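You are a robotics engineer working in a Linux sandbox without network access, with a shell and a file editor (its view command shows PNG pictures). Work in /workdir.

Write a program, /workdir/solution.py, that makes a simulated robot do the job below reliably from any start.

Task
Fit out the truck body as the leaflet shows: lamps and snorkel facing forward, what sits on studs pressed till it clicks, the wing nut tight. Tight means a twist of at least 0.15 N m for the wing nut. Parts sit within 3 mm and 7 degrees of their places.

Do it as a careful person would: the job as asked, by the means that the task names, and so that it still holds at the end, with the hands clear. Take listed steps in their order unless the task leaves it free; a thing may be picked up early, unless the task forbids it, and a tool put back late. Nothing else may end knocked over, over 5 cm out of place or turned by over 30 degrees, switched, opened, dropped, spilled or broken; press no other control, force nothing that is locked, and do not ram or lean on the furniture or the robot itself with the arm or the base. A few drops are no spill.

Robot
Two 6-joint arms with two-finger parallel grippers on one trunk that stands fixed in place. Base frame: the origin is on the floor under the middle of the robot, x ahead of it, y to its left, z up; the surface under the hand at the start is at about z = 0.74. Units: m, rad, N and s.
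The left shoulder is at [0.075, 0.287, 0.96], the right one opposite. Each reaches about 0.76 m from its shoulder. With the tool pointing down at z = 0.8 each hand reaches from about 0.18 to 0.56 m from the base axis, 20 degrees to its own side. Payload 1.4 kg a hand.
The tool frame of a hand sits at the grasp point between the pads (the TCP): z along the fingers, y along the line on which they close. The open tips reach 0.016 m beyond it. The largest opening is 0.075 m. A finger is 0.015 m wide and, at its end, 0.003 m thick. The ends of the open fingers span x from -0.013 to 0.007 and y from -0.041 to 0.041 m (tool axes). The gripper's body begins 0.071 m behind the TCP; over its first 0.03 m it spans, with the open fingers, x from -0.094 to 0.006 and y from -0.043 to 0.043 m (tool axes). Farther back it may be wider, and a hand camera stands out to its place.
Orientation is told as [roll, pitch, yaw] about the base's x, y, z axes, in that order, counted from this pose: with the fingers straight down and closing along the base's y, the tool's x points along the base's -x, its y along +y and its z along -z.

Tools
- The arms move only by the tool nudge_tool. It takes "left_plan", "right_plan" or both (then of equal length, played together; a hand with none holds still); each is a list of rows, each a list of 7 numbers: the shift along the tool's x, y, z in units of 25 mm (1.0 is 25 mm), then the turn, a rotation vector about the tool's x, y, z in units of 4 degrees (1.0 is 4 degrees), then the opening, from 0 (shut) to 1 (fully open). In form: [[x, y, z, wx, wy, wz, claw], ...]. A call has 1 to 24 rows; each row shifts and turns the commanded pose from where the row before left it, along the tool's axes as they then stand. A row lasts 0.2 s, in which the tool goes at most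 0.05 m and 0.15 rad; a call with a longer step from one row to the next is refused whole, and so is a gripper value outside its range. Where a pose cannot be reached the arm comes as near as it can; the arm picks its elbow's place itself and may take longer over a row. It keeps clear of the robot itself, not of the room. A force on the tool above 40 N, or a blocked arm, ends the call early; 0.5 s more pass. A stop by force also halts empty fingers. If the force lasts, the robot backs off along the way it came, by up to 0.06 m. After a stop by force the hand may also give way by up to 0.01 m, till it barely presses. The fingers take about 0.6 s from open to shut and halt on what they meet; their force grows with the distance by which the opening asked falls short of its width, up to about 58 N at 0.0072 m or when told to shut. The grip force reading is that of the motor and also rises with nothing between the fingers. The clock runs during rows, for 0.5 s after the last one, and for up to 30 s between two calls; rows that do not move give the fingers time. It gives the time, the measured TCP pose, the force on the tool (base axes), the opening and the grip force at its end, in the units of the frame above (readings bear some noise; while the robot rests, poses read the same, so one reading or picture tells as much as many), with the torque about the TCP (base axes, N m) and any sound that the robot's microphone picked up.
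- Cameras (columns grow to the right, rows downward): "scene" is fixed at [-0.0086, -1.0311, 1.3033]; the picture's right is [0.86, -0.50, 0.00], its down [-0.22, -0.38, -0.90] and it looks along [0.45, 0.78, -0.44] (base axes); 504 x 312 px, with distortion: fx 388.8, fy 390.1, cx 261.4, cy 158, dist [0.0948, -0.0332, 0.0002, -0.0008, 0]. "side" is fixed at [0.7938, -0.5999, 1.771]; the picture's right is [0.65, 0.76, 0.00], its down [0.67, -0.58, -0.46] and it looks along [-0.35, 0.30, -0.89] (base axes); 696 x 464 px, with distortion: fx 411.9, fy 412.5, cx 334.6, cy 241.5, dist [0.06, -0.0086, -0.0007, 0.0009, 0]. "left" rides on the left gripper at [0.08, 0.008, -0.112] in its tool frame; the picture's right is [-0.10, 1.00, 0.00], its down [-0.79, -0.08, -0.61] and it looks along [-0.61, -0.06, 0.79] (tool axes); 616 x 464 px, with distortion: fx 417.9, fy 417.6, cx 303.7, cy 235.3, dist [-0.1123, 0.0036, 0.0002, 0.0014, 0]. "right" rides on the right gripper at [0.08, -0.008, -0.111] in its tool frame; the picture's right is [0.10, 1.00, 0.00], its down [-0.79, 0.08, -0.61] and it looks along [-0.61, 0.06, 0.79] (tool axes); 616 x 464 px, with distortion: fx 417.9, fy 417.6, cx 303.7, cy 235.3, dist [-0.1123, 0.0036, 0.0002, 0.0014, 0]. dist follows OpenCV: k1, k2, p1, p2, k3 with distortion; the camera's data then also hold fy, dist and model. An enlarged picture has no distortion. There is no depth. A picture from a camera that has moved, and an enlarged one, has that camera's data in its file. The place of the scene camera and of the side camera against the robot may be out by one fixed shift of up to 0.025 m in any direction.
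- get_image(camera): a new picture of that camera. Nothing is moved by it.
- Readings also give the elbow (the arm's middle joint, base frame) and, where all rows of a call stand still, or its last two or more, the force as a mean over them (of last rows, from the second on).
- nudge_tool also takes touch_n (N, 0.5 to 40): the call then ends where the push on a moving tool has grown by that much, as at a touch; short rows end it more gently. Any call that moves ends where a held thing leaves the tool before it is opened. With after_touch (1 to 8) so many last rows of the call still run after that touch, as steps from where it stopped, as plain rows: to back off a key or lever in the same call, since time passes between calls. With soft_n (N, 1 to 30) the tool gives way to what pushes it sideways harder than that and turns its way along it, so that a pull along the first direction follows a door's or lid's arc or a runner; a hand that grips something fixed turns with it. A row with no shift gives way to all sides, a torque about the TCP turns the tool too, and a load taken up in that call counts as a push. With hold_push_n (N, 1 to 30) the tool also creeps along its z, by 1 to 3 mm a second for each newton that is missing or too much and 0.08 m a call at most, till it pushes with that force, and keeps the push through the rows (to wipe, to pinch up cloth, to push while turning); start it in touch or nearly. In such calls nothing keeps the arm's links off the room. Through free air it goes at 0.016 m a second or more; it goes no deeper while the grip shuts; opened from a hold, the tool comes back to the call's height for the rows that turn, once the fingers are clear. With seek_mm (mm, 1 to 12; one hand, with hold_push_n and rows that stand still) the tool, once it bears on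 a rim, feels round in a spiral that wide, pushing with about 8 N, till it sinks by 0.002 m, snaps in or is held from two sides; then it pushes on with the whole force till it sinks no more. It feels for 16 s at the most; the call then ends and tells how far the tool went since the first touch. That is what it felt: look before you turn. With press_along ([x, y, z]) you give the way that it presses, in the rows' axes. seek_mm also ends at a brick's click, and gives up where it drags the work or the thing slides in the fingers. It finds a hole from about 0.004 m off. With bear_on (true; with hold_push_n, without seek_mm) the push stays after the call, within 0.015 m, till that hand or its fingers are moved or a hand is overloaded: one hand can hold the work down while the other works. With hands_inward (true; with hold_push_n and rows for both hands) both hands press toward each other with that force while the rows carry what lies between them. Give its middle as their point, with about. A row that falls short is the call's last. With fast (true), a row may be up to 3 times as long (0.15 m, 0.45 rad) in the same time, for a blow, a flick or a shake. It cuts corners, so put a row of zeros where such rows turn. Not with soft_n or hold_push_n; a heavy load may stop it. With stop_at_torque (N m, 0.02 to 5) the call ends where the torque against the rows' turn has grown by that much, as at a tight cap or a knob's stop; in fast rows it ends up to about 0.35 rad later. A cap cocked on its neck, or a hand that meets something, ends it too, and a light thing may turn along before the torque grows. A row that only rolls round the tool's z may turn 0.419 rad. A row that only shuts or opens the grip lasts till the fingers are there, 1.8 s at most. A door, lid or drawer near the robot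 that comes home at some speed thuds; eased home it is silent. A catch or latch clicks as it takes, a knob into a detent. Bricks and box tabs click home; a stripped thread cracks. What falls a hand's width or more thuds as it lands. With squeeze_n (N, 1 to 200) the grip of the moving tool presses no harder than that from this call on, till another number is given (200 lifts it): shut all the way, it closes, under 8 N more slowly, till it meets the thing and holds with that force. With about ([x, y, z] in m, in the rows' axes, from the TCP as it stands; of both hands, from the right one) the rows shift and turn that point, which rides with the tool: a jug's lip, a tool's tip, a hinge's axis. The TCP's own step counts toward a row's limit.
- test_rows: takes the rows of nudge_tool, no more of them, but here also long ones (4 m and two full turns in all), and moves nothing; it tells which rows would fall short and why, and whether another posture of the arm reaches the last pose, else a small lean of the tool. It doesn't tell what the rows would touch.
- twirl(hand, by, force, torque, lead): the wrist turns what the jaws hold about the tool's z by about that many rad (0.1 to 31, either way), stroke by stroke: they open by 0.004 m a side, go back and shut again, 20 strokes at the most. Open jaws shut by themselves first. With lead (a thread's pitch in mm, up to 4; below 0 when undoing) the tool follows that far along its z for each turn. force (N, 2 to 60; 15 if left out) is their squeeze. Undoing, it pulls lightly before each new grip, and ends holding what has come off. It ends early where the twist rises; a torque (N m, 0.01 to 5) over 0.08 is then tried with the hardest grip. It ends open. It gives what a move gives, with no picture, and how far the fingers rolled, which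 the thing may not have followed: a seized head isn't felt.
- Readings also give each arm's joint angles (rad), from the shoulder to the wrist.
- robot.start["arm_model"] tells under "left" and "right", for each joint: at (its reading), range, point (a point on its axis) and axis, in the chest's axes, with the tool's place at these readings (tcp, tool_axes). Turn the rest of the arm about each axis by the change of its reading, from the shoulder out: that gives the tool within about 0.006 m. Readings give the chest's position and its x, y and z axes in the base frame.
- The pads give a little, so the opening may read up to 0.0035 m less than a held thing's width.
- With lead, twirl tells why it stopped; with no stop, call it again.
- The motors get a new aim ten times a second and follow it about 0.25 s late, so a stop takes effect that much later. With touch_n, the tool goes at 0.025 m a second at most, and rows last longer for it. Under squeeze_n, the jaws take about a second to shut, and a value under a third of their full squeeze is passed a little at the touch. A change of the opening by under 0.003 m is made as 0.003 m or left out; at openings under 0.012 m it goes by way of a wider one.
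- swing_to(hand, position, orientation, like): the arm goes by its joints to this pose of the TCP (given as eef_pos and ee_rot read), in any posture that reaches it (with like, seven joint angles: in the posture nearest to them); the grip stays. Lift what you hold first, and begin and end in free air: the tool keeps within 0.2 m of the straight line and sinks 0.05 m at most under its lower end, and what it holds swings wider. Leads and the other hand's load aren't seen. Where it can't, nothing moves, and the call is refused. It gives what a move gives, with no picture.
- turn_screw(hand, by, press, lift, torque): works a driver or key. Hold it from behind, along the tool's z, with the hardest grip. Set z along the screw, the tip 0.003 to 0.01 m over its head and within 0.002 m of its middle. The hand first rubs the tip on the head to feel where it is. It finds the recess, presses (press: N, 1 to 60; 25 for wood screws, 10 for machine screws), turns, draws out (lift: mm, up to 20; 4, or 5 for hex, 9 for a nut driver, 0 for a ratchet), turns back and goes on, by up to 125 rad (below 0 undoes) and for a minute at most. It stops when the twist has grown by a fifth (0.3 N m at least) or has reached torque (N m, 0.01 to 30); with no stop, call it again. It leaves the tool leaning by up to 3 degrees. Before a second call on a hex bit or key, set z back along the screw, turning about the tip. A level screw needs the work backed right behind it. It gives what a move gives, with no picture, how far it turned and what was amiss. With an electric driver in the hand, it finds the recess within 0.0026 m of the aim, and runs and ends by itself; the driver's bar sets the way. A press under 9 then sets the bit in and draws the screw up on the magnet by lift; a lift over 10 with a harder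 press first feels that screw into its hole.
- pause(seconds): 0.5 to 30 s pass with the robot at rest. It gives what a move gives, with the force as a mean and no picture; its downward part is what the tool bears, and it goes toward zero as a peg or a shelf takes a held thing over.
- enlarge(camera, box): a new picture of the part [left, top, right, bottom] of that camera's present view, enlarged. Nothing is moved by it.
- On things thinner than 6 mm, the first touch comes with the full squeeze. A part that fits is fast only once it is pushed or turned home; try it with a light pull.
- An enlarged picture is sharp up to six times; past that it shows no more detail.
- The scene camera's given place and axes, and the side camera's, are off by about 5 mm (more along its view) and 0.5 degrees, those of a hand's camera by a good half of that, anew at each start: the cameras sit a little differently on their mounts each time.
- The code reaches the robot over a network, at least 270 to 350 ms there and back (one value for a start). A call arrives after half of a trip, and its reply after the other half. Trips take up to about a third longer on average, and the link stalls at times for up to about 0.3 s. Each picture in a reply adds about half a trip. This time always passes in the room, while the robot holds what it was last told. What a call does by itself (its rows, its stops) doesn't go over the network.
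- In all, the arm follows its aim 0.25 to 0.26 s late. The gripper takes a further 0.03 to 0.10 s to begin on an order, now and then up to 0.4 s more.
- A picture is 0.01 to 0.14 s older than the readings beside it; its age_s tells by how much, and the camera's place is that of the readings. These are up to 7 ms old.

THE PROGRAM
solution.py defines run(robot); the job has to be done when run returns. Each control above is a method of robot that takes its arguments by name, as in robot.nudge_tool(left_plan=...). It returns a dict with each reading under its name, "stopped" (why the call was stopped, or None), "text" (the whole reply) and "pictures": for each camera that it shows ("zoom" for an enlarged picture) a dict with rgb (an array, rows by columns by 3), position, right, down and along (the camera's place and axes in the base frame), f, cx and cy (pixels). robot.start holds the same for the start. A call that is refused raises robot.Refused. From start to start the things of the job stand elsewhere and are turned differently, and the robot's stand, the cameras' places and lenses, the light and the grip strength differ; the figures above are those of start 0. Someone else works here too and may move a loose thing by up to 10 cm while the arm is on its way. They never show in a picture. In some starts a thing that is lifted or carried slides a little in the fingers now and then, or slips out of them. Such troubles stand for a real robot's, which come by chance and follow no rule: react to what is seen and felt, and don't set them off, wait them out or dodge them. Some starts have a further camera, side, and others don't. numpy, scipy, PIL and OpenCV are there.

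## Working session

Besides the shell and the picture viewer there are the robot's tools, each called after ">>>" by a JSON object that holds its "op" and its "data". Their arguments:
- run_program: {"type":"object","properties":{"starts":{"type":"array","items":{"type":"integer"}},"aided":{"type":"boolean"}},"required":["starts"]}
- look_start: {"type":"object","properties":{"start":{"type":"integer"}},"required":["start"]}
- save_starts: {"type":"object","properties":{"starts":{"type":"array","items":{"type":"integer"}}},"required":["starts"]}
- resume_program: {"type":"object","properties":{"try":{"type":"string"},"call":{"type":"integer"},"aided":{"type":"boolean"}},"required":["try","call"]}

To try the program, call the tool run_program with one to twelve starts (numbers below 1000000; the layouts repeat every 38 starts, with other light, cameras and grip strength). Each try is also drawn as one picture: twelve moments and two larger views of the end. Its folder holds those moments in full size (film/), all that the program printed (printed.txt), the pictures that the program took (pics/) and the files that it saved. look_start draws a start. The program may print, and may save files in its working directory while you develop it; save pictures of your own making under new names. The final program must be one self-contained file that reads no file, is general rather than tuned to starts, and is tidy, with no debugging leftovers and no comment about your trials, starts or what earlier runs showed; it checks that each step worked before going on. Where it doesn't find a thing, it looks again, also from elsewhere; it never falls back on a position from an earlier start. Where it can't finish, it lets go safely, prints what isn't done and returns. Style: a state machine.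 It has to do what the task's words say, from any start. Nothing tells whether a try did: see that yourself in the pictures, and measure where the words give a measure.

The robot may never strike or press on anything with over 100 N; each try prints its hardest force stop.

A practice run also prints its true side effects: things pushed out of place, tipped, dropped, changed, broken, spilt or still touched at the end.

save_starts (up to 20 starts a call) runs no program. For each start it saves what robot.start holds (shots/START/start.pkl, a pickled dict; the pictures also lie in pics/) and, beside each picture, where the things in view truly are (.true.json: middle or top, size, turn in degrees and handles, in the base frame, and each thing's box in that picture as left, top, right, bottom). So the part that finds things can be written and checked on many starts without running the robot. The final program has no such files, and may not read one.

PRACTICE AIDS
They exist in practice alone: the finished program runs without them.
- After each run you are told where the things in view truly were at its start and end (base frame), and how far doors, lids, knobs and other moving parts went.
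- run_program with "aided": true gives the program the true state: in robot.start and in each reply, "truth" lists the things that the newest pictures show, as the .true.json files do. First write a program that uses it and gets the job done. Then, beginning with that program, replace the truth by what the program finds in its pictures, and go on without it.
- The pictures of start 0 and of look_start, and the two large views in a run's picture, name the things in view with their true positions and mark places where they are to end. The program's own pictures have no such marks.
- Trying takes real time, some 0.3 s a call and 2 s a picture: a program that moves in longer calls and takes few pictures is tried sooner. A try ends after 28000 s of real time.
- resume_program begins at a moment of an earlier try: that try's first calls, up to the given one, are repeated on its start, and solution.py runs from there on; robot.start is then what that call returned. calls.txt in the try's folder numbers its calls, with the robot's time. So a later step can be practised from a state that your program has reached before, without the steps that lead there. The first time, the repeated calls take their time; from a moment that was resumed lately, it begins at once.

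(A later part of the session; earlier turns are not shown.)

```bash
cd /workdir; cat src/g_motion.py src/i_plan.py
```

```text
# ---------------------------------------------------------------- moving the soft arms

LEVERS = np.array([0.45, 0.45, 0.4, 0.24, 0.17, 0.08])  # about how far each joint is from the fingertips
SCATTER = spread_of(0.55, 0.1)  # of what the tool makes of a command
SUBSETS = np.array(list(itertools.product((0, 1), repeat=6)))[1:]


class Trouble(Exception):
    """A step did not go as planned."""


class Astray(Trouble):
    def __init__(self, thing):
        super().__init__(f'the {thing.name} is not where it was')
        self.thing = thing


def yardstick(tool, points, weights=np.eye(3), tilt=0.012):
    """Rows that turn a small step of the tool into the weighted lengths by which it misses at some points."""
    rotation = tool[:3, :3]
    rows = [weights @ np.c_[rotation, -skew(point - tool[:3, 3]) @ rotation] / np.sqrt(len(points)) for point in points]
    return np.vstack(rows + [np.c_[np.zeros((3, 3)), tilt * rotation]])


def eased(rows):
    """Shares of a way that starts and ends gently, for a way that would take so many rows at an even pace."""
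    count = 2 + int(1.3 * rows)
    return (1 - np.cos(np.pi * np.arange(1, count + 1) / count))[:, None] / 2


class Driver:
    """Carries out motions, keeping the world up to date."""

    def __init__(self, robot, world):
        self.robot, self.world, self.reply, self.clicks = robot, world, robot.start, 0

    def call(self, control, **arguments):
        try:
            self.reply = getattr(self.robot, control)(**arguments)
        except self.robot.Refused as refusal:
            raise Trouble(f'{control} was refused: {refusal}')
        self.world.note(self.reply)
        self.clicks += sum(line.count('snap') + line.count('click') for line in self.reply['text'].splitlines() if line.startswith('heard'))
        trace(self, control, arguments)  # dev
        return self.reply

    def picture(self, camera, around=None, radius=0.0):
        """A view from a camera, enlarged about a point if one is given; None if that point is not in its picture."""
        if around is None:
            view = camera.view(self.robot.get_image(camera=camera.name)['pictures'][camera.name])
        else:
            point = carry(inv(camera.pose), around)
            centre = camera.pixels(point)
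            if point[2] < 0.03 or (centre < 0).any() or (centre > camera.size).any():
                return None
            half = camera.size / 2 * np.clip(2 * radius * camera.lens['f'] / point[2] / camera.size[1], 1 / 6, 1)
            centre = centre.clip(half, camera.size - half)
            box = [float(value) for value in (*(centre - half), *(centre + half))]
            view = camera.view(self.robot.enlarge(camera=camera.name, box=box)['pictures']['zoom'])
        self.world.expose(view)
        return view

    def anchor(self, arm):
        """Gives the arm a known aim again. Only in free air."""
        if arm.adrift:
            arm.aim, arm.adrift = arm.q + arm.leads(arm.q, 0), False
            tool = forward(arm.hand, arm.aim)
            self.call('swing_to', hand=arm.hand, position=tool[:3, 3].tolist(), orientation=Rotation.from_matrix(tool[:3, :3] @ DOWN).as_euler('xyz').tolist())

    def play(self, arm, aims, **options):
        """Sends the joints' aims as rows, one for every 0.2 s. False if the arm was stopped on the way."""
        rows = []
        for aim in aims:
            whole = step_of(inv(forward(arm.hand, arm.aim)) @ forward(arm.hand, aim))
            between = forward(arm.hand, np.linspace(arm.aim, aim, 2 + int(max(norm(whole[:3]) / 0.04, norm(whole[3:]) / 0.12))))
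            rows += [np.r_[step_of(inv(a) @ b) / np.repeat((0.025, 4 * DEG), 3), arm.opening / OPEN] for a, b in zip(between, between[1:])]
            arm.aim = aim
        for first in range(0, len(rows), 24):
            if self.call('nudge_tool', **{arm.hand + '_plan': np.array(rows[first:first + 24]).tolist()}, **options)['stopped']:
                arm.aim, arm.adrift = arm.q, True
                return False
        return True

    def bear(self, arm, aims):
        if not self.play(arm, aims):
            raise Trouble(f'the {arm.hand} arm was stopped')

    def grip(self, arm, opening):
        rows = 1 + int(abs(opening - arm.width) / 0.025)
        arm.opening = min(opening, OPEN)
        self.play(arm, [arm.aim] * (rows + 1))

    def move(self, arm, postures, free=True):
        """Goes through closely spaced postures. Each aim leads its joint by the friction, and ends where the joint is at ease."""
        at, ways, aims = arm.q, np.zeros(6), []
        for q in postures:
            at, ways = q, np.where(np.abs(q - at) > 1e-5, np.sign(q - at), ways)
            aims.append(q + arm.leads(q, ways))
        self.bear(arm, aims + [aims[-1], aims[-1], at + arm.leads(at, 0)])
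        if free:
            arm.learn(at, ways)

    def follow(self, arm, postures, pace=0.025):
        """Goes through postures, halting at each."""
        path = [arm.q]
        for q in postures:
            step = q - path[-1]
            path += list(path[-1] + eased(np.abs(step * np.maximum(LEVERS, 0.2)).max() / pace) * step * (np.abs(step) > 0.002))
        self.move(arm, path[1:])

    def glide(self, arm, *tools, pace=0.012, free=True):
        """Takes the tool along straight lines through some poses."""
        path, at = [arm.q], arm.pose
        for tool in tools:
            step = np.r_[tool[:3, 3] - at[:3, 3], vector_of(tool[:3, :3] @ at[:3, :3].T)]
            postures, margins = arm.posture(displaced(at, eased(max(norm(step[:3]), 0.2 * norm(step[3:])) / pace) * step))
            if margins[-1] < -0.03:
                raise Trouble(f'the {arm.hand} arm cannot reach that far')
            path += list(np.where(np.abs(postures - path[-1]).max(0) > 0.002, postures, path[-1]))
            at = tool
        self.move(arm, path[1:], free)

    def trim(self, arm, goal, rows):
        """One small step toward a tool pose, by only those joints that are worth their scatter."""
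        wanted, steering = rows @ step_of(inv(arm.pose) @ goal), jacobian(arm.hand, arm.q)
        slopes = rows @ steering
        used, scatter = slopes * SUBSETS[:, None], np.linalg.solve(steering, np.sqrt(SCATTER))
        normal = np.swapaxes(used, 1, 2) @ used + np.diag((0.07 * norm(slopes, axis=0)) ** 2 + 1e-9)
        steps = np.linalg.solve(normal, (wanted @ used)[..., None])[..., 0]
        strays = 0.7 * ((used @ scatter) ** 2).sum((1, 2)) + 0.3 * ((used * norm(scatter, axis=1)) ** 2).sum((1, 2))
        step, before = steps[(((steps @ slopes.T - wanted) ** 2).sum(1) + 0.3 * strays).argmin()], arm.q
        self.move(arm, [arm.q + step])
        log('    trim', norm(wanted) / MM, (step / MM).round(), ((arm.q - before) / MM).round())  # dev

    def settle(self, arm, goal, rows, within, tries=8):
        """Trims till the tool is near enough to a pose by a yardstick, and tells how near it is."""
        for attempt in range(tries + 1):
            miss = norm(rows @ step_of(inv(arm.pose) @ goal))
            if miss < within * (1 + attempt / tries) or attempt == tries:
                log('  settled', attempt, miss / MM)  # dev
                return miss
            self.trim(arm, goal, rows)

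    def offsets(self, arm, force, point, torque=np.zeros(3)):
        """How far the joints' aims must lead for the tool to put a force and a torque on something at a point."""
        tool = arm.pose
        wrench = np.r_[force @ tool[:3, :3], (torque + np.cross(point - tool[:3, 3], force)) @ tool[:3, :3]]
        return jacobian(arm.hand, arm.q).T @ wrench / STIFFNESS

    # -------- ways through free air

    def load(self, arm):
        """Balls in the tool's axes for what the hand carries."""
        carried = [placed(inv(arm.pose) @ thing.pose, thing.solid.balls) for thing in self.world.things if thing.rides_on(arm)]
        return np.vstack(carried + [np.zeros((0, 4))])

    def room(self, arm, postures, balls, obstacles, others=True):
        """The clearance of the tool's balls and of the arm's links in each of a stack of postures."""
        body, links = placed(arm.tool(postures), balls), link_balls(arm.hand, postures)
        least = np.minimum(clearance(body, obstacles), clearance(links, obstacles[:-1]))
        for other in self.world.arms.values():
            if others and other is not arm:
                mine, theirs = np.concatenate([body[:, ::5], links], 1), other.balls()[::-2]
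                apart = cdist(mine[..., :3].reshape(-1, 3), theirs[:, :3]) - theirs[:, 3]
                least = np.minimum(least, (apart.min(1).reshape(mine.shape[:2]) - mine[..., 3]).min(1) - 0.03)
        return least

    def route(self, arm, goal):
        """Postures that lead to a goal posture through free air, or None."""
        balls, obstacles = np.vstack([hand_balls(max(arm.width, arm.opening)), self.load(arm)]), self.world.obstacles(arm)
        ends = np.array([arm.q, goal])
        tight = self.room(arm, ends, balls, obstacles)
        random = np.random.default_rng(0)
        tools = np.repeat(arm.tool(ends), 40, 0)
        inward = (SHOULDERS[arm.hand] - tools[:, :3, 3]) * (1, 1, 0)
        tools[:, :3, 3] += random.uniform(0.02, 0.22, (80, 1)) * Z + random.uniform(-0.15, 0.5, (80, 1)) * inward + random.normal(0, 0.02, (80, 3))
        lifted = backward(arm.hand, tools)[0]
        mixed = ends[0] + random.uniform(0, 1, (60, 1)) * (ends[1] - ends[0]) + random.normal((0, -0.35, -0.1, 0, 0, 0), 0.3, (60, 6))
        nodes = np.vstack([lifted, mixed]).clip(LOWEST + 0.06, HIGHEST - 0.06)
        nodes = np.vstack([ends, nodes[self.room(arm, nodes, balls, obstacles) > 0.03]])
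        lengths = cdist(nodes * LEVERS, nodes * LEVERS) + 0.06
        checked = set()
        for _ in range(250):
            before = dijkstra(lengths, indices=0, return_predecessors=True)[1]
            if before[1] < 0:
                return None
            way = [1]
            while way[0]:
                way.insert(0, before[way[0]])
            fresh = [pair for pair in zip(way, way[1:]) if pair not in checked]
            if not fresh:
                return nodes[way[1:]]
            a, b = fresh[0]
            line = np.linspace(nodes[a], nodes[b], 3 + int(lengths[a, b] / 0.012))
            needed = np.minimum((0.7 * tight.clip(None, 0.04) - 0.001 + 0.25 * cdist(line * LEVERS, ends * LEVERS)).min(1), 0.022)
            if (self.room(arm, line, balls, obstacles) < needed).any():
                lengths[a, b] = lengths[b, a] = 0
            checked.add((a, b))
        return None

    def parking(self, arm):
        return np.array([np.sign(SHOULDERS[arm.hand][1]) * 0.9, -0.2, 1.6, 1.2, np.pi / 2, 0])

    def travel(self, arm, goal):
        """Takes an arm to a posture, with the other one out of its way."""
        other = next(one for one in self.world.arms.values() if one is not arm)
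        alone = self.room(arm, goal[None], PALM_BALLS, [(KINDS['stand'].solid, shift(-Z))])[0] > 0.035
        way = self.route(arm, goal) if alone else None
        if way is None and norm(other.q - self.parking(other)) > 0.2:
            self.anchor(other)
            aside = self.route(other, self.parking(other))
            if aside is not None:
                self.follow(other, aside)
            way = self.route(arm, goal)
        if way is None:
            raise Trouble(f'no free way for the {arm.hand} arm')
        self.anchor(arm)
        self.follow(arm, way, 0.03 if arm.held is None else 0.022)


# ---------------------------------------------------------------- choosing hands, grasps and ways round

BACK_OFF = 0.04
REGRASP = 1.5  # what it costs to put a thing down and take it anew


@dataclasses.dataclass
class Move:
    """A thing, as turned by one of its twins, is taken to a place: on its base, or on the table if there is none."""
    thing: Thing
    twin: np.ndarray
    arm: Arm
    grasp: Grasp
    place: np.ndarray
    base: Thing = None


def lean(tools):
    return np.arccos(np.clip(-tools[..., 2, 2], -1, 1))


def strain(arm, tools, rise, fine):
    """What it costs an arm to work at each of some tool poses: infinite where it cannot get there, back off and rise."""
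    costs = np.full(len(tools), np.inf)
    rough, margins = backward(arm.hand, tools)
    near = np.flatnonzero(margins > -0.25)
    if len(near):
        at = displaced(tools[near], -arm.errors @ arm.effects(rough[near])[1])
        postures, margins = backward(arm.hand, np.stack([at, at @ shift(-0.025 * Z), shift(rise * Z) @ at], 1))
        margins = (margins + (0, 0.03, 0.03)).min(1)
        good = (margins > 0.06) & (np.abs(postures - postures[:, :1]).max((1, 2)) < 0.6)
        costs[near] = np.where(good, np.clip(1.3 - margins / 0.2, 0, None), np.inf)
        if fine:  # a stretched arm is unsteady, and a wrist far from over the work gives way to a push
            points, axes, _ = chain(arm.hand, postures[:, 0])
            levers = np.abs(np.cross(axes[:, 3:5], at[:, None, :3, 3] - points[:, 3:5])[..., 2]).max(1)
            costs[near] += (0.5 / np.maximum(postures[:, 0, 2] - BEND, 0.1)) ** 2 + np.clip((levers - 0.14) / 0.04, 0, None)
    return costs + (lean(tools) / ((45 if fine else 70) * DEG)) ** 2


def tightness(sweeps, places, obstacles):
    """What it costs to squeeze the hand in between other things."""
    room = clearance(placed(places, sweeps) * (1, 1, 1, 1.1), obstacles, TABLE_Z + 0.2 * MM, 0.003)
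    return np.where(room > 0.6 * MM, 1 - room / 0.003, np.inf)


class Planner:
    def __init__(self, world):
        self.world, self.arms, self.random = world, list(world.arms.values()), np.random.default_rng(0)
        self.shunned = collections.defaultdict(float)  # arms and pinches that have failed
        self.reserved = []                             # solids and poses where nothing may be put down

    def efforts(self, grasps, places, obstacles, entry=None):
        """For each arm and grasp, the least cost of taking or leaving a thing at one of some poses, and which pose that is."""
        tools = (places[:, None] @ grasps.tools).reshape(-1, 4, 4)
        lowest = np.array([(grasps.sweeps @ np.float32([*place[2, :3], -1])).min(1) + place[2, 3] for place in places]).ravel()
        costs, which = np.full((len(self.arms), len(tools)), np.inf), np.flatnonzero((lean(tools) < 75 * DEG) & (lowest > TABLE_Z))
        for row, arm in zip(costs, self.arms):
            row[which] = strain(arm, tools[which], 0.015 + (entry or 0) * MM, entry is not None)
        which = np.flatnonzero(np.isfinite(costs).any(0))
        if len(which):
            costs[:, which] += tightness(grasps.sweeps[which % len(grasps)], places[which // len(grasps)], obstacles)
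        for row, arm in zip(costs, self.arms):
            which = np.flatnonzero(np.isfinite(row))
            if len(which):
                row[which[clearance(link_balls(arm.hand, backward(arm.hand, tools[which])[0]), obstacles[:-1]) < 0.012]] = np.inf
        costs = costs.reshape(len(self.arms), len(places), len(grasps))
        return costs.min(1), costs.argmin(1)

    def holding(self, grasps):
        return grasps.costs + np.array([[self.shunned[arm.hand, grasp.pinch] for grasp in grasps] for arm in self.arms])

    def table(self):
        """The table's axes, and the corners of the part of it on which things have been seen to stand."""
        axes = self.world.grid.pose if self.world.grid else np.eye(4)
        feet = [carry(inv(axes) @ thing.home, thing.solid.corners[(thing.solid.corners @ thing.home[2, :3]).argsort()[:8]]) for thing in self.world.things]
        return axes, np.vstack(feet).min(0)[:2], np.vstack(feet).max(0)[:2]

    def free_places(self, thing, count, near=None):
        """Poses at which a thing could lie free on the table, anywhere or close to some others, and what their narrowness costs."""
        solid, (axes, low, high) = thing.solid, self.table()
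        if near is None:
            spots = carry(axes, np.c_[self.random.uniform(low, high, (12 * count, 2)), np.zeros(12 * count)])
            rests = [thing.kind.rests[k] for k in self.random.integers(len(thing.kind.rests), size=len(spots))]
            rotations = turns(2, self.random.uniform(0, 2 * np.pi, len(spots))) @ rests
        else:
            near = near[self.random.integers(len(near), size=4 * count)]
            spots = near[:, :3, :3] @ solid.middle + near[:, :3, 3] + self.random.normal(0, 0.035, (len(near), 3))
            rotations = turns(2, self.random.normal(0, 0.3, len(near))) @ near[:, :3, :3]
        places = np.array([resting(solid, rotation, spot) for rotation, spot in zip(rotations, spots)])
        balls = placed(places, solid.balls)
        flat = carry(inv(axes), balls[..., :3])[..., :2]
        reach = cdist(spots[:, :2], [shoulder[:2] for shoulder in SHOULDERS.values()]).min(1)
        room = clearance(balls, self.world.obstacles(thing) + self.reserved, 0, 0.035)
        good = np.flatnonzero(((flat > low) & (flat < high)).all((1, 2)) & (reach > 0.17) & (reach < 0.58) & (room > 0.014))[:count]
        return places[good], 1 - room[good] / 0.035

    def route(self, things, goals, base=None):
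        """The first move of the easiest way to get one of some like things to one of some poses, and its cost."""
        kind, holding = things[0].kind, self.holding(things[0].kind.grasps)
        ends = goals if base is None else base.pose @ goals
        final, goal = self.efforts(kind.grasps, ends, self.world.obstacles(*[thing for thing in things if thing.parent is not None]),
                                   kind.entry if base else None)
        takings, twins = map(np.array, zip(*[self.efforts(kind.grasps, thing.pose @ kind.twins, self.world.obstacles(thing), None if thing.parent is None else kind.entry)
                                             for thing in things]))
        leavings, places, further = [final], [None], np.zeros(1)
        totals = (takings + holding + final)[None]
        for count in (60, 30, 30, 60, 30):
            if totals.min() < REGRASP + final.min() + 1 or not np.isfinite(final.min() + takings.min()):
                break
            best = np.argsort(totals.min((1, 2, 3))[1:])[:5] + 1
            best = [places[k] for k in best if np.isfinite(totals[k].min())]
            for place, narrow in zip(*self.free_places(things[0], count, np.array(best) if count < 60 and best else None)):
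                leavings.append(self.efforts(kind.grasps, place[None], self.world.obstacles(things[0]))[0] + narrow / 4)
                places.append(place)
            hops = np.array([(leaving + holding + np.array(leavings)).min((1, 2)) for leaving in leavings]) + REGRASP
            further = dijkstra(hops, indices=0)
            totals = takings + holding + (np.array(leavings) + further[:, None, None])[:, None]
        where, which, arm, grasp = np.unravel_index(totals.argmin(), totals.shape)
        log('PLAN', things[0].name, 'direct', totals[0].min(), 'best', totals.min(), 'further', further[where], 'take', takings.min(), 'final', final.min(), len(places))  # dev
        if not np.isfinite(totals.min()):
            raise Trouble(f'no way to move the {things[0].name} was found')
        twin = kind.twins[twins[which, arm, grasp]]
        return Move(things[which], twin, self.arms[arm], kind.grasps[grasp], *((places[where], None) if where else (goals[goal[arm, grasp]], base)))

    def aside(self, thing):
        """A move that takes a thing off the reserved part of the table."""
        kind = thing.kind
        taking, twins = self.efforts(kind.grasps, thing.pose @ kind.twins, self.world.obstacles(thing))
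        places, narrow = self.free_places(thing, 90)
        totals = np.array([taking + self.holding(kind.grasps) + self.efforts(kind.grasps, place[None], self.world.obstacles(thing))[0] for place in places])
        totals += (narrow + 2 * norm(places[:, :3, 3] - thing.pose[:3, 3], axis=1))[:, None, None]
        if not np.isfinite(totals.min(initial=np.inf)):
            raise Trouble(f'no free place for the {thing.name} was found')
        where, arm, grasp = np.unravel_index(totals.argmin(), totals.shape)
        return Move(thing, kind.twins[twins[arm, grasp]], self.arms[arm], kind.grasps[grasp], places[where])

    def way_out(self, arm, pinch):
        """A place on the table for what a hand holds, as it now lies in the fingers."""
        thing, grasps = arm.held, Grasps([Grasp(pinch, inv(arm.held.local))])
        places, narrow = self.free_places(thing, 300)
        costs = narrow + [self.efforts(grasps, place[None], self.world.obstacles(thing))[0][self.arms.index(arm), 0] for place in places]
        if not np.isfinite(costs.min(initial=np.inf)):
            raise Trouble(f'no free place for the {thing.name} was found')
        return places[costs.argmin()]

    def poke(self, thing):
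        """The arm, and its tool's pose on a thing, with which to press it home."""
        pokes = thing.kind.pokes
        costs = self.efforts(pokes, thing.pose[None], self.world.obstacles(), 0)[0] + lean(pokes.tools) / (20 * DEG)
        if not np.isfinite(costs.min()):
            raise Trouble(f'the {thing.name} cannot be pressed')
        arm, which = np.unravel_index(costs.argmin(), costs.shape)
        return self.arms[arm], pokes.tools[which]
```

```bash
cd /workdir; cat src/j_hands.py src/k_job.py; cat build.py dev/devlog.py
```

```text
# ---------------------------------------------------------------- taking, leaving and fitting things

TOUCH = 3.0   # N, with which a thing is set down or slid about
PRESS = 24.0  # N, with which it is pressed home


class Handler:
    def __init__(self, surveyor):
        self.surveyor, self.driver, self.world, self.random = surveyor, surveyor.driver, surveyor.world, surveyor.random

    def go(self, arm, *tools):
        """Travels to the first of some tool poses that is within reach."""
        postures, margins = arm.posture(np.array(tools))
        good = np.flatnonzero((margins > 0.03) | (margins == margins.max()) & (margins > 0))
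        if not len(good):
            raise Trouble(f'the {arm.hand} arm cannot reach there')
        self.driver.travel(arm, postures[good[0]])

    def watch(self, arm, things, around=None, radius=0.0):
        return self.surveyor.look(self.world.cameras[arm.hand], things, around, radius)

    def sees(self, arm, thing, leeway=None):
        """Whether the hand's camera shows a thing where it should be, or within some leeway (mm, degrees) of that."""
        things = [thing] + ([thing.parent] if isinstance(thing.parent, Thing) else [])
        if self.watch(arm, things, thing.middle, max(1.5 * thing.solid.radius, 0.03)).get(thing):
            return True
        if leeway is None:
            return False
        self.world.doubt(thing, spread_about(thing.pose, thing.middle, *leeway))
        return bool(self.watch(arm, things, thing.middle, 1.5 * thing.solid.radius + 0.02).get(thing))

    def opening_for(self, thing, grasp):
        """As wide as the neighbours allow."""
        widers = np.array([6, 9, 13, 18, 24]) * MM
        rooms = clearance(placed(thing.pose, np.array([grasp.sweep(wider) for wider in widers])), self.world.obstacles(), TABLE_Z - MM, 0.01)
        return np.clip(grasp.width + widers[(rooms + 0.05 * widers).argmax()], 0.013, OPEN)

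    def take(self, arm, thing, grasp):
        """Shuts the fingers on a thing."""
        def goal(back):
            return thing.pose @ grasp.tool @ shift(-back * Z)
        log('TAKE', thing.name, arm.hand, grasp.pinch.point, grasp.pinch.axis, 'lean', lean(goal(0)) / DEG, 'q', arm.posture(goal(0))[0])  # dev
        self.driver.grip(arm, self.opening_for(thing, grasp))
        self.go(arm, goal(BACK_OFF))
        self.watch(arm, self.world.things)
        if not self.sees(arm, thing):
            raise Astray(thing)
        for back, within in ((0.017, 1.5 * MM), (0, 0.8 * MM)):
            self.driver.glide(arm, goal(back))
            if self.watch(arm, [thing], thing.middle, 1.5 * thing.solid.radius).get(thing) is False and not self.sees(arm, thing, ((3, 3, 0.5), (1, 1, 8))):
                raise Astray(thing)
            self.driver.settle(arm, goal(back), yardstick(arm.pose, [carry(arm.pose, 0.012 * Z)], tilt=0.02), within, 5)
        self.driver.grip(arm, 0)
        log('  shut', arm.width / MM, 'of', grasp.width / MM, self.driver.reply[arm.hand + '_finger_force'], step_of(inv(goal(0)) @ arm.pose) * UNITS)  # dev
        if not -min(4.5 * MM, 0.7 * grasp.width) < arm.width - grasp.width < 3 * MM:
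            self.world.doubt(thing, lying_spread(thing.solid, thing.pose, 5, 10))
            raise Trouble(f'the fingers missed the {thing.name}')
        self.world.hand_over(thing, arm)
        arm.held, arm.hold = thing, arm.width

    def lift(self, arm, grasp, height):
        """Lifts what the fingers have shut on, and sees how it lies in them."""
        thing = arm.held
        about = adjoint(inv(thing.local) @ shift(carry(thing.local, np.multiply(grasp.pinch.point, MM))))
        self.world.doubt(thing, about @ spread_of((0.5, 3, 0.5), (3, 2, 3)) @ about.T)
        self.world.fuse(arm, thing, inv(grasp.tool), inv(about @ spread_of((100, 0.4, 100), (4, 90, 4)) @ about.T))
        self.driver.glide(arm, shift(height * Z) @ arm.pose, free=False)
        self.check_hold(arm)
        log('  in hand', step_of(thing.local @ grasp.tool) * UNITS, np.sqrt(np.diag(self.world.spread_between(arm, thing))) * UNITS)  # dev

    def check_hold(self, arm):
        if arm.emptied or not self.sees(arm, arm.held, (3, 8)):
            raise Trouble(f'the {arm.held.name} is not in the fingers as it should be')

    def release(self, arm, parent):
        thing, arm.held = arm.held, None
        self.world.hand_over(thing, parent)
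        self.driver.grip(arm, max(arm.width + 8 * MM, 0.013))
        self.world.doubt(thing, spread_of(1.2, 1.5))
        self.driver.glide(arm, arm.pose @ shift(-BACK_OFF * Z), free=False)

    def bearings(self, arm, point):
        """How a point on the hand moves for a turn of the shoulder that lowers it, of the trunk, and of the wrist as it slides on."""
        points, axes, _ = chain(arm.hand, arm.q)
        ways = np.cross(axes, point - points)
        wrist = np.sign(ways[3, 2])
        return ways[1], ways[0], wrist * (ways[3] - ways[1] * ways[3, 2] / ways[1, 2]), wrist

    def land(self, arm, point, drop, force=TOUCH):
        """Lowers a point on the hand by the shoulder till it bears on something."""
        shoulder = np.eye(6)[1]
        start = arm.q + arm.leads(arm.q, shoulder)
        touch = start - shoulder * max(drop, 0) / self.bearings(arm, point)[0][2]
        push = self.driver.offsets(arm, -force * Z, point)
        self.driver.bear(arm, [start, touch] + [touch + share * push for share in (0.25, 0.5, 0.75, 1, 1)])

    def ease(self, arm):
        """Takes all force off what the hand touches."""
        self.driver.play(arm, np.linspace(arm.aim, arm.q + arm.leads(arm.q, 0), 3)[1:])

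    def put_down(self, arm, place):
        thing = arm.held

        def goal(height):
            return shift(height * Z) @ place @ inv(thing.local)
        log('PUT', thing.name, place[:3, 3], 'lean', lean(goal(0)) / DEG)  # dev
        self.go(arm, goal(0.04), goal(0.02))
        self.watch(arm, self.world.things)
        self.check_hold(arm)
        self.driver.glide(arm, goal(0.005))
        corners = carry(thing.pose, thing.solid.corners)
        self.driver.settle(arm, goal(0.005), yardstick(arm.pose, [corners.mean(0)], 0.3 * np.eye(3), 0.05), 1.2 * MM, 3)
        corners = carry(thing.pose, thing.solid.corners)
        self.land(arm, carry(arm.pose, 0.01 * Z), corners[:, 2].min() - TABLE_Z, 2)
        log('  landed', (carry(thing.pose, thing.solid.corners)[:, 2].min() - TABLE_Z) / MM, step_of(inv(place) @ thing.pose) * UNITS)  # dev
        self.ease(arm)
        self.release(arm, None)
        self.world.lay(thing)
        if not self.sees(arm, thing, ((5, 5, 0.3), (1, 1, 12))):
            raise Astray(thing)

    # -------- on the truck

    def pegs(self, thing):
        return carry(thing.pose, MM * np.array([(x, y, 0) for x, y in thing.kind.pegs]))

    def study(self, arm):
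        """Looks closely at the held thing and at what is on the truck."""
        thing, truck = arm.held, self.world.named('truck')[0]
        things = [one for one in self.world.things if one is thing or one.rides_on(truck)]
        middle = carry(thing.pose, thing.solid.middle * (1, 1, 0.3))
        if self.watch(arm, things, middle, max(1.4 * thing.solid.radius, 0.05)).get(thing) is False:
            self.check_hold(arm)

    def approach(self, arm, base, seat):
        thing = arm.held
        tool = base.pose @ shift(thing.kind.entry * MM * Z) @ seat @ inv(thing.local)
        self.go(arm, *[shift(height * Z) @ tool for height in (0.04, 0.03, 0.02, 0.012)])
        self.world.doubt(thing, spread_of(0.3, 0.5))
        seen = self.watch(arm, self.world.things)
        if seen.get(self.world.named('truck')[0]) is False:
            raise Astray(self.world.named('truck')[0])
        self.check_hold(arm)

    def hover(self, arm, base, seat, short, above=3.5 * MM):
        """Brings the held thing to where the shoulder alone will lower it onto its studs, or some way short of them."""
        thing = arm.held
        for attempt in range(4):
            down, _, onward, _ = self.bearings(arm, self.pegs(thing).mean(0))
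            way = down / down[2]
            goal = shift(above * way - short * unit(onward)) @ base.pose @ shift(thing.kind.entry * MM * Z) @ seat @ inv(thing.local)
            rows = yardstick(arm.pose, self.pegs(thing), np.eye(3) - np.outer(way, Z) + 0.2 * np.outer(Z, Z), 0.025)
            miss = norm(rows @ step_of(inv(arm.pose) @ goal))
            log('  hover', miss / MM, step_of(inv(base.pose @ seat) @ thing.pose) * UNITS, np.sqrt(np.diag(self.world.spread_between(base, thing))) * UNITS)  # dev
            if attempt and miss < (0.6 + 0.3 * attempt) * MM:
                return
            if gap(arm.pose, goal)[0] > 6 * MM and attempt < 2:
                self.driver.glide(arm, goal)
            else:
                self.driver.settle(arm, goal, rows, 0.6 * MM, 5)
            self.study(arm)

    def feel(self, arm, centre, reach):
        """Sweeps the held thing from side to side on top of its studs, creeping on. True once it has dropped onto them."""
        point = first = self.pegs(arm.held).mean(0)
        drag, urge, swing = 0.35 * TOUCH, 0.014, reach + 1.5 * MM
        for side in SIDES * 6:
            _, sideways, onward, wrist = self.bearings(arm, point)
            across, q = side * unit(sideways), arm.q.copy()
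            q[0] += side * ((centre - point) @ across + swing) / norm(sideways)
            q[3] += wrist * urge
            lead = self.driver.offsets(arm, drag * across, point).clip((-1, -1, -1, -1, -0.015, -0.01), (1, 1, 1, 1, 0.015, 0.01))
            aim = q + arm.leads(q, np.array([side, 1, 0, 0, 0, 0])) + lead + self.driver.offsets(arm, -TOUCH * Z, point)
            self.driver.bear(arm, [arm.aim + share * (aim - arm.aim) for share in (0.6, 0.75, 0.9, 1)])
            before, point = point, self.pegs(arm.held).mean(0)
            log('   feel', (point - centre) @ unit(sideways) / MM, (point - centre) @ unit(onward) / MM, 'drag', drag, 'urge', urge / MM, 'sunk', (first - point)[2] / MM)  # dev
            if first[2] - point[2] > 2.8 * MM:
                return True
            if (point - centre) @ unit(onward) > reach or abs((point - centre) @ across) > swing + 4 * MM:
                break
            drag = np.clip(drag + 0.1 * (swing - (point - centre) @ across) / MM, 0, 0.8 * TOUCH)
            urge = np.clip(urge + 0.8 * (0.8 * MM - (point - before) @ unit(onward)) / norm(onward), -0.02, 0.06)
        return False

    def press(self, arm, point):
        """Pushes straight down on a point, harder and harder till there is a click, and eases off again."""
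        rest, each = arm.q + arm.leads(arm.q, np.eye(6)[1]), self.driver.offsets(arm, -Z, point)
        most, clicks = min(1.35 * PRESS, 0.47 / np.abs(each).max()), self.driver.clicks
        for forces in ((0.25, 0.5, 0.7, 0.85, 1, 1), (1.1, 1.2, 1.35, 1.35)):
            going = self.driver.play(arm, [rest + min(share * PRESS, most) * each for share in forces])
            log('  press', min(forces[-1] * PRESS, most), 'F', arm.force, 'clicks', self.driver.clicks - clicks)  # dev
            if self.driver.clicks > clicks or not going or most <= PRESS:
                break
        self.driver.play(arm, np.linspace(arm.aim, rest, 5)[1:])
        self.ease(arm)
        return self.driver.clicks > clicks

    def sink(self, arm, base, seat):
        """Lowers a thing that has found its holder or post to the bottom."""
        thing = arm.held
        for _ in range(4):
            height = (inv(base.pose @ seat) @ thing.pose)[2, 3]
            log('  sink', height / MM)  # dev
            if height < 2 * MM:
                return True
            if height > 6 * MM:
                self.driver.glide(arm, shift(-(height - 3 * MM) * Z) @ arm.pose, pace=0.006, free=False)
            self.land(arm, self.pegs(thing).mean(0), min(height, 4 * MM))
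        return False

    def enter(self, arm, base, seat, attempt):
        """Sets the held thing on its studs, or in its holder, once. False if it stayed on top."""
        thing, entry = arm.held, arm.held.kind.entry * MM

        def height():
            return (inv(base.pose @ seat) @ thing.pose)[2, 3]
        self.hover(arm, base, seat, (0, 1, 2, 0, 3, -1)[attempt % 6] * MM)
        self.land(arm, self.pegs(thing).mean(0), height() - entry)
        log('  landed', step_of(inv(base.pose @ seat) @ thing.pose) * UNITS, 'F', arm.force)  # dev
        return height() < entry - 3.2 * MM or self.feel(arm, (base.pose @ seat)[:3, 3], (2.5 + 0.3 * attempt) * MM) or height() < entry - 2.4 * MM

    def withdraw(self, arm, base, seat):
        rise = (arm.held.kind.entry + 7) * MM - (inv(base.pose @ seat) @ arm.held.pose)[2, 3]
        self.ease(arm)
        self.driver.glide(arm, shift(max(rise, 5 * MM) * Z) @ arm.pose, free=False)
        self.world.doubt(arm.held, spread_of(0.3, 0.7))
        self.study(arm)

    def poke(self, arm, thing, tool):
        """Presses a thing that sits on its studs home with the shut fingertips. True if it clicks."""
        def goal(height):
            return shift(height * Z) @ thing.pose @ tool
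        log('POKE', thing.name, arm.hand, 'lean', lean(goal(0)) / DEG)  # dev
        self.driver.grip(arm, 0)
        self.go(arm, goal(0.03), goal(0.02))
        self.watch(arm, self.world.things)
        self.driver.glide(arm, goal(0.005))
        self.sees(arm, thing)
        tip = carry(arm.pose, 0.016 * Z)
        self.driver.settle(arm, goal(0.004), yardstick(arm.pose, [tip], np.diag((1, 1, 0.2))), 1.0 * MM, 5)
        self.land(arm, carry(arm.pose, 0.016 * Z), (arm.pose - goal(0))[2, 3] + MM)
        clicked = self.press(arm, carry(arm.pose, 0.016 * Z))
        self.world.doubt(thing, spread_of(1, 1))
        self.driver.glide(arm, shift(0.025 * Z) @ arm.pose, free=False)
        return clicked


# ---------------------------------------------------------------- the job, as a state machine: each state returns the next

class Job:
    def __init__(self, robot, world):
        self.world, self.driver = world, Driver(robot, world)
        self.surveyor, self.planner = Surveyor(self.driver), Planner(world)
        self.hands = Handler(self.surveyor)
        self.fitted, self.failures = {}, collections.Counter()
        self.step = self.move = None
        self.clicked = False

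    def run(self, state):
        while state is not None:
            try:
                state = state()
            except Trouble as trouble:
                log('TROUBLE', state.__name__, trouble)  # dev
                self.failures[self.step] += 1
                state = self.recover

    def survey(self):
        self.surveyor.survey()
        return self.choose

    def choose(self):
        keep(self)  # dev
        left = [step for step in JOB if step not in self.fitted and self.failures[step] < 3]
        if not left:
            return None
        self.step = left[0]
        things = [thing for thing in self.world.named(self.step.name) if thing not in self.fitted.values()]
        if not things:
            raise Trouble(f'no {self.step.name} was found')
        self.move = self.planner.route(things, seats_of(self.step), self.world.named(self.step.base)[0])
        return self.fetch

    def fetch(self):
        move = self.move
        rise = 0.02 + (move.thing.parent is not None) * move.thing.kind.entry * MM
        self.world.relabel(move.thing, move.twin)
        self.hands.take(move.arm, move.thing, move.grasp)
        self.hands.lift(move.arm, move.grasp, rise)
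        return self.put_down if move.base is None else self.fit

    def put_down(self):
        self.hands.put_down(self.move.arm, self.move.place)
        return self.choose

    def fit(self):
        arm, thing, base, seat = self.move.arm, self.move.thing, self.move.base, self.move.place
        log('FIT', thing.name, arm.hand, 'lean', lean(base.pose @ seat @ inv(thing.local)) / DEG, 'q', arm.posture(base.pose @ seat @ inv(thing.local))[0])  # dev
        self.hands.approach(arm, base, seat)
        self.clicked = False
        for attempt in range(8):
            if self.hands.enter(arm, base, seat, attempt):
                if thing.name == 'rack':
                    break
                if thing.kind.crown is None:
                    if self.hands.sink(arm, base, seat):
                        break
                else:
                    self.clicked = self.hands.press(arm, self.hands.pegs(thing).mean(0))
                    if self.clicked:
                        break
            self.hands.withdraw(arm, base, seat)
        else:
            raise Trouble(f'the {thing.name} did not go into its place')
        log('ENTERED', thing.name, attempt)  # dev
        self.hands.ease(arm)
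        self.hands.release(arm, base)
        return self.check

    def check(self):
        arm, thing, base, seat = self.move.arm, self.move.thing, self.move.base, self.move.place
        seen = self.hands.sees(arm, thing, (2, 4))
        log('LEFT', thing.name, seen, self.clicked, step_of(inv(seat) @ thing.local) * UNITS)  # dev
        if thing.kind.crown is not None and not self.clicked:
            presser, tool = self.planner.poke(thing)
            self.clicked = self.hands.poke(presser, thing, tool)
            seen = self.hands.sees(presser, thing, (2, 4))
            log('LEFT', thing.name, seen, self.clicked, step_of(inv(seat) @ thing.local) * UNITS)  # dev
            if not self.clicked:
                raise Trouble(f'the {thing.name} did not click')
        self.world.fuse(base, thing, seat, inv(spread_of(0.6, 0.5)))
        self.fitted[self.step] = thing
        return self.choose

    def recover(self):
        for arm in self.world.arms.values():
            if arm.held is not None:
                return None
        return self.choose


def run(robot):
    job = Job(robot, World(robot.start))
    job.run(job.survey)
"""python build.py [harness.py] [checkpoint.z]: dev build;  python build.py final : stripped build"""
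import sys,glob,base64
text=''.join(open(f).read() for f in sorted(glob.glob('/workdir/src/*.py')))
if sys.argv[1:]==['final']: text=''.join(l for l in text.splitlines(True) if not l.rstrip().endswith('# dev'))
else:
    text+=open('/workdir/dev/devlog.py').read()+''.join('\n\n'+open('/workdir/dev/'+f).read() for f in sys.argv[1:] if f.endswith('.py'))
    text+=''.join('\nRESUME = %r\n'%base64.b64encode(open(f,'rb').read()) for f in sys.argv[1:] if f.endswith('.z'))
    text+=''.join('\n'+f+'\n' for f in sys.argv[1:] if '=' in f)
compile(text,'solution.py','exec');open('/workdir/solution.py','w').write(text);print(len(text.splitlines()),'lines')


# ---- development aids
import pickle, time
UNITS = np.r_[[1e3] * 3, [1 / DEG] * 3]
_LOG = {'file': None, 'trace': [], 't': 0.0, 'calls': 0}


def log(*items):
    def fmt(v):
        if isinstance(v, (float, np.floating)): return f'{v:.2f}'
        if isinstance(v, np.ndarray): return '[' + ' '.join(f'{x:.2f}' if abs(x) < 100 and x != round(x) else f'{x:.0f}' for x in v.ravel()) + ']'
        return str(v)
    if _LOG['file'] is None: _LOG['file'] = open('log.txt', 'w', buffering=1)
    print(f"{_LOG['t']:6.1f}", *map(fmt, items), file=_LOG['file'])


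def trace(driver, control, arguments):
    r = driver.reply; _LOG['t'] = r['time_s']
    _LOG['trace'].append({'control': control, 't': r['time_s'], 'hand': arguments.get('hand') or ('left' if 'left_plan' in arguments else 'right'),
                          **{h: (a.q.copy(), a.aim.copy(), a.learnt.copy(), a.force.copy(), a.width) for h, a in driver.world.arms.items()}})
    known = ('time_s', 'left', 'right', 'chest', 'stops so far')
    extra = [l for l in r['text'].split('\n') if not l.startswith(known)]
    if extra or r['stopped']: log('  !!', control, r['stopped'], extra)


def snap(world, view, things=None, name=None):
    if not _LOG.get('snap', True): return
    scene = world.scene(view.camera.pose @ view.offset)
    im = (255 * (view.rgb.clip(0, 255) / 255) ** .7).astype(np.uint8)
    for k, t in enumerate(world.things):
        if things is None or t in things:
            for u in Outline(view, scene, k, 300).pixels: im[int(round(u[1])), int(round(u[0]))] = (255, 0, 255) if t.parent in world.arms.values() else (0, 255, 0)
    if name is None:
        _LOG['calls'] += 1; name = f"v{_LOG['calls']:03d}_{int(_LOG['t'])}_{view.camera.name}.jpg"; log('   ->', name)
    if name: cv2.imwrite(name, im[..., ::-1], [1, 92])
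    return im


import io, zlib, base64, os


class _P(pickle.Pickler):
    def persistent_id(self, o):
        if isinstance(o, type) and globals().get(o.__name__) is o: return ('class', o.__name__)
        if isinstance(o, Kind): return ('kind', next(n for n, k in KINDS.items() if k is o))
        if isinstance(o, Counted): return ('robot', 0)
        if isinstance(o, Pinch):
            for n, k in KINDS.items():
                for i, pinch in enumerate(k.pinches):
                    if pinch is o: return ('pinch', n, i)
        if isinstance(o, Solid): return ('solid', next(n for n, k in KINDS.items() if k.__dict__.get('solid') is o))


class _U(pickle.Unpickler):
    def persistent_load(self, p):
        if p[0] == 'robot': return _LOG.get('robot')
        if p[0] == 'pinch': return KINDS[p[1]].pinches[p[2]]
        return globals()[p[1]] if p[0] == 'class' else KINDS[p[1]] if p[0] == 'kind' else KINDS[p[1]].solid


def _rebuild(cls):


def freeze(o):
    f = io.BytesIO(); _P(f, 4).dump(o); return zlib.compress(f.getvalue(), 1)


def thaw(b):
    return _U(io.BytesIO(zlib.decompress(b))).load()


def keep_case(tag, world, view=None, **info):
    if not _LOG.get('cases', True): return
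    _LOG['case'] = _LOG.get('case', 0) + 1
    v = view and (view.camera.name, {**view.picture, 'rgb': cv2.imencode('.jpg', np.ascontiguousarray(view.picture['rgb']), [1, 97])[1]})
    open(f"c{_LOG['case']:03d}_{tag}.z", 'wb').write(freeze((world, v, info)))
    log('   case', _LOG['case'])


def load_case(path):
    world, v, info = thaw(open(path, 'rb').read())
    view = v and world.cameras[v[0]].view({**v[1], 'rgb': cv2.imdecode(v[1]['rgb'], 1)})
    return world, view, info


class Counted:
    """The robot, with its calls counted."""
    def __init__(self, robot): self.robot, self.start, self.Refused, self.count = robot, robot.start, robot.Refused, 0
    def __getattr__(self, name):
        def call(**arguments):
            self.count += 1; r = getattr(self.robot, name)(**arguments); _LOG['t'] = r.get('time_s', _LOG['t']); return r
        return call


def checkpoint(driver, tag, extra=None):
    n = getattr(driver.robot, 'count', 0)
    open(f'k{n:04d}_{tag.replace(" ", "")}.z', 'wb').write(freeze((driver.world, n, extra))); log('== checkpoint', n, tag)


def begin(robot):
    robot = Counted(robot); extra = None
    if 'RESUME' in globals():
        world, robot.count, extra = thaw(base64.b64decode(RESUME))
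    else: world = World(robot.start)
    for a in world.arms.values(): a.__dict__.setdefault('learnt', np.zeros((2, 6)))
    driver = Driver(robot, world); surveyor = Surveyor(driver)
    return world, driver, surveyor, extra


def guarded(function, world):
    import traceback
    t0 = time.process_time()
    try: function()
    except Exception: print(traceback.format_exc()[-700:]); log(traceback.format_exc())
    print('t', _LOG['t'], 'cpu', round(time.process_time() - t0), 'pics', _LOG['calls'])
    pickle.dump([(t.name, t.pose) for t in world.things], open('world.pkl', 'wb')); pickle.dump(_LOG['trace'], open('trace.pkl', 'wb'))


def keep(job, tag=''):
    n = getattr(job.driver.robot, 'count', 0)
    job.driver.reply = {k: v for k, v in job.driver.reply.items() if k not in ('pictures', 'truth')}
    open(f'j{n:04d}_{len(job.fitted)}{tag}.z', 'wb').write(freeze((job, n))); log('== keep', n, len(job.fitted), tag)
    if len(job.fitted) >= globals().get('UNTIL', 99): raise SystemExit


def run(robot):
    import traceback
    robot = _LOG['robot'] = Counted(robot); t0 = time.process_time()
    if 'RESUME' in globals():
        got = thaw(base64.b64decode(RESUME))
        if len(got) == 3: job, robot.count = Job(robot, got[0]), got[1]
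        else: job, robot.count = got
        fresh = Job(robot, job.world)
        for a, b in ((job, fresh), (job.driver, fresh.driver), (job.planner, fresh.planner), (job.surveyor, fresh.surveyor), (job.hands, fresh.hands)):
            for k, v in b.__dict__.items(): a.__dict__.setdefault(k, v)
        for a in job.world.arms.values(): a.__dict__.setdefault('learnt', np.zeros((2, 6))); a.__dict__.setdefault('hold', 0)
        job.hands.surveyor, job.hands.driver, job.surveyor.driver = job.surveyor, job.driver, job.driver
        state = getattr(job, globals().get('STATE', 'choose'))
    else: job = Job(robot, World(robot.start)); state = job.survey
    try:
        if 'hook' in globals(): state = hook(job) or state
        job.run(state)
    except SystemExit: pass
    except Exception: print(traceback.format_exc()[-600:]); log(traceback.format_exc())
    print('t', _LOG['t'], 'cpu', round(time.process_time() - t0), 'pics', _LOG['calls'], 'fitted', len(job.fitted), 'failures', sum(job.failures.values()))
    pickle.dump([(t.name, t.pose) for t in job.world.things], open('world.pkl', 'wb')); pickle.dump(_LOG['trace'], open('trace.pkl', 'wb'))
```

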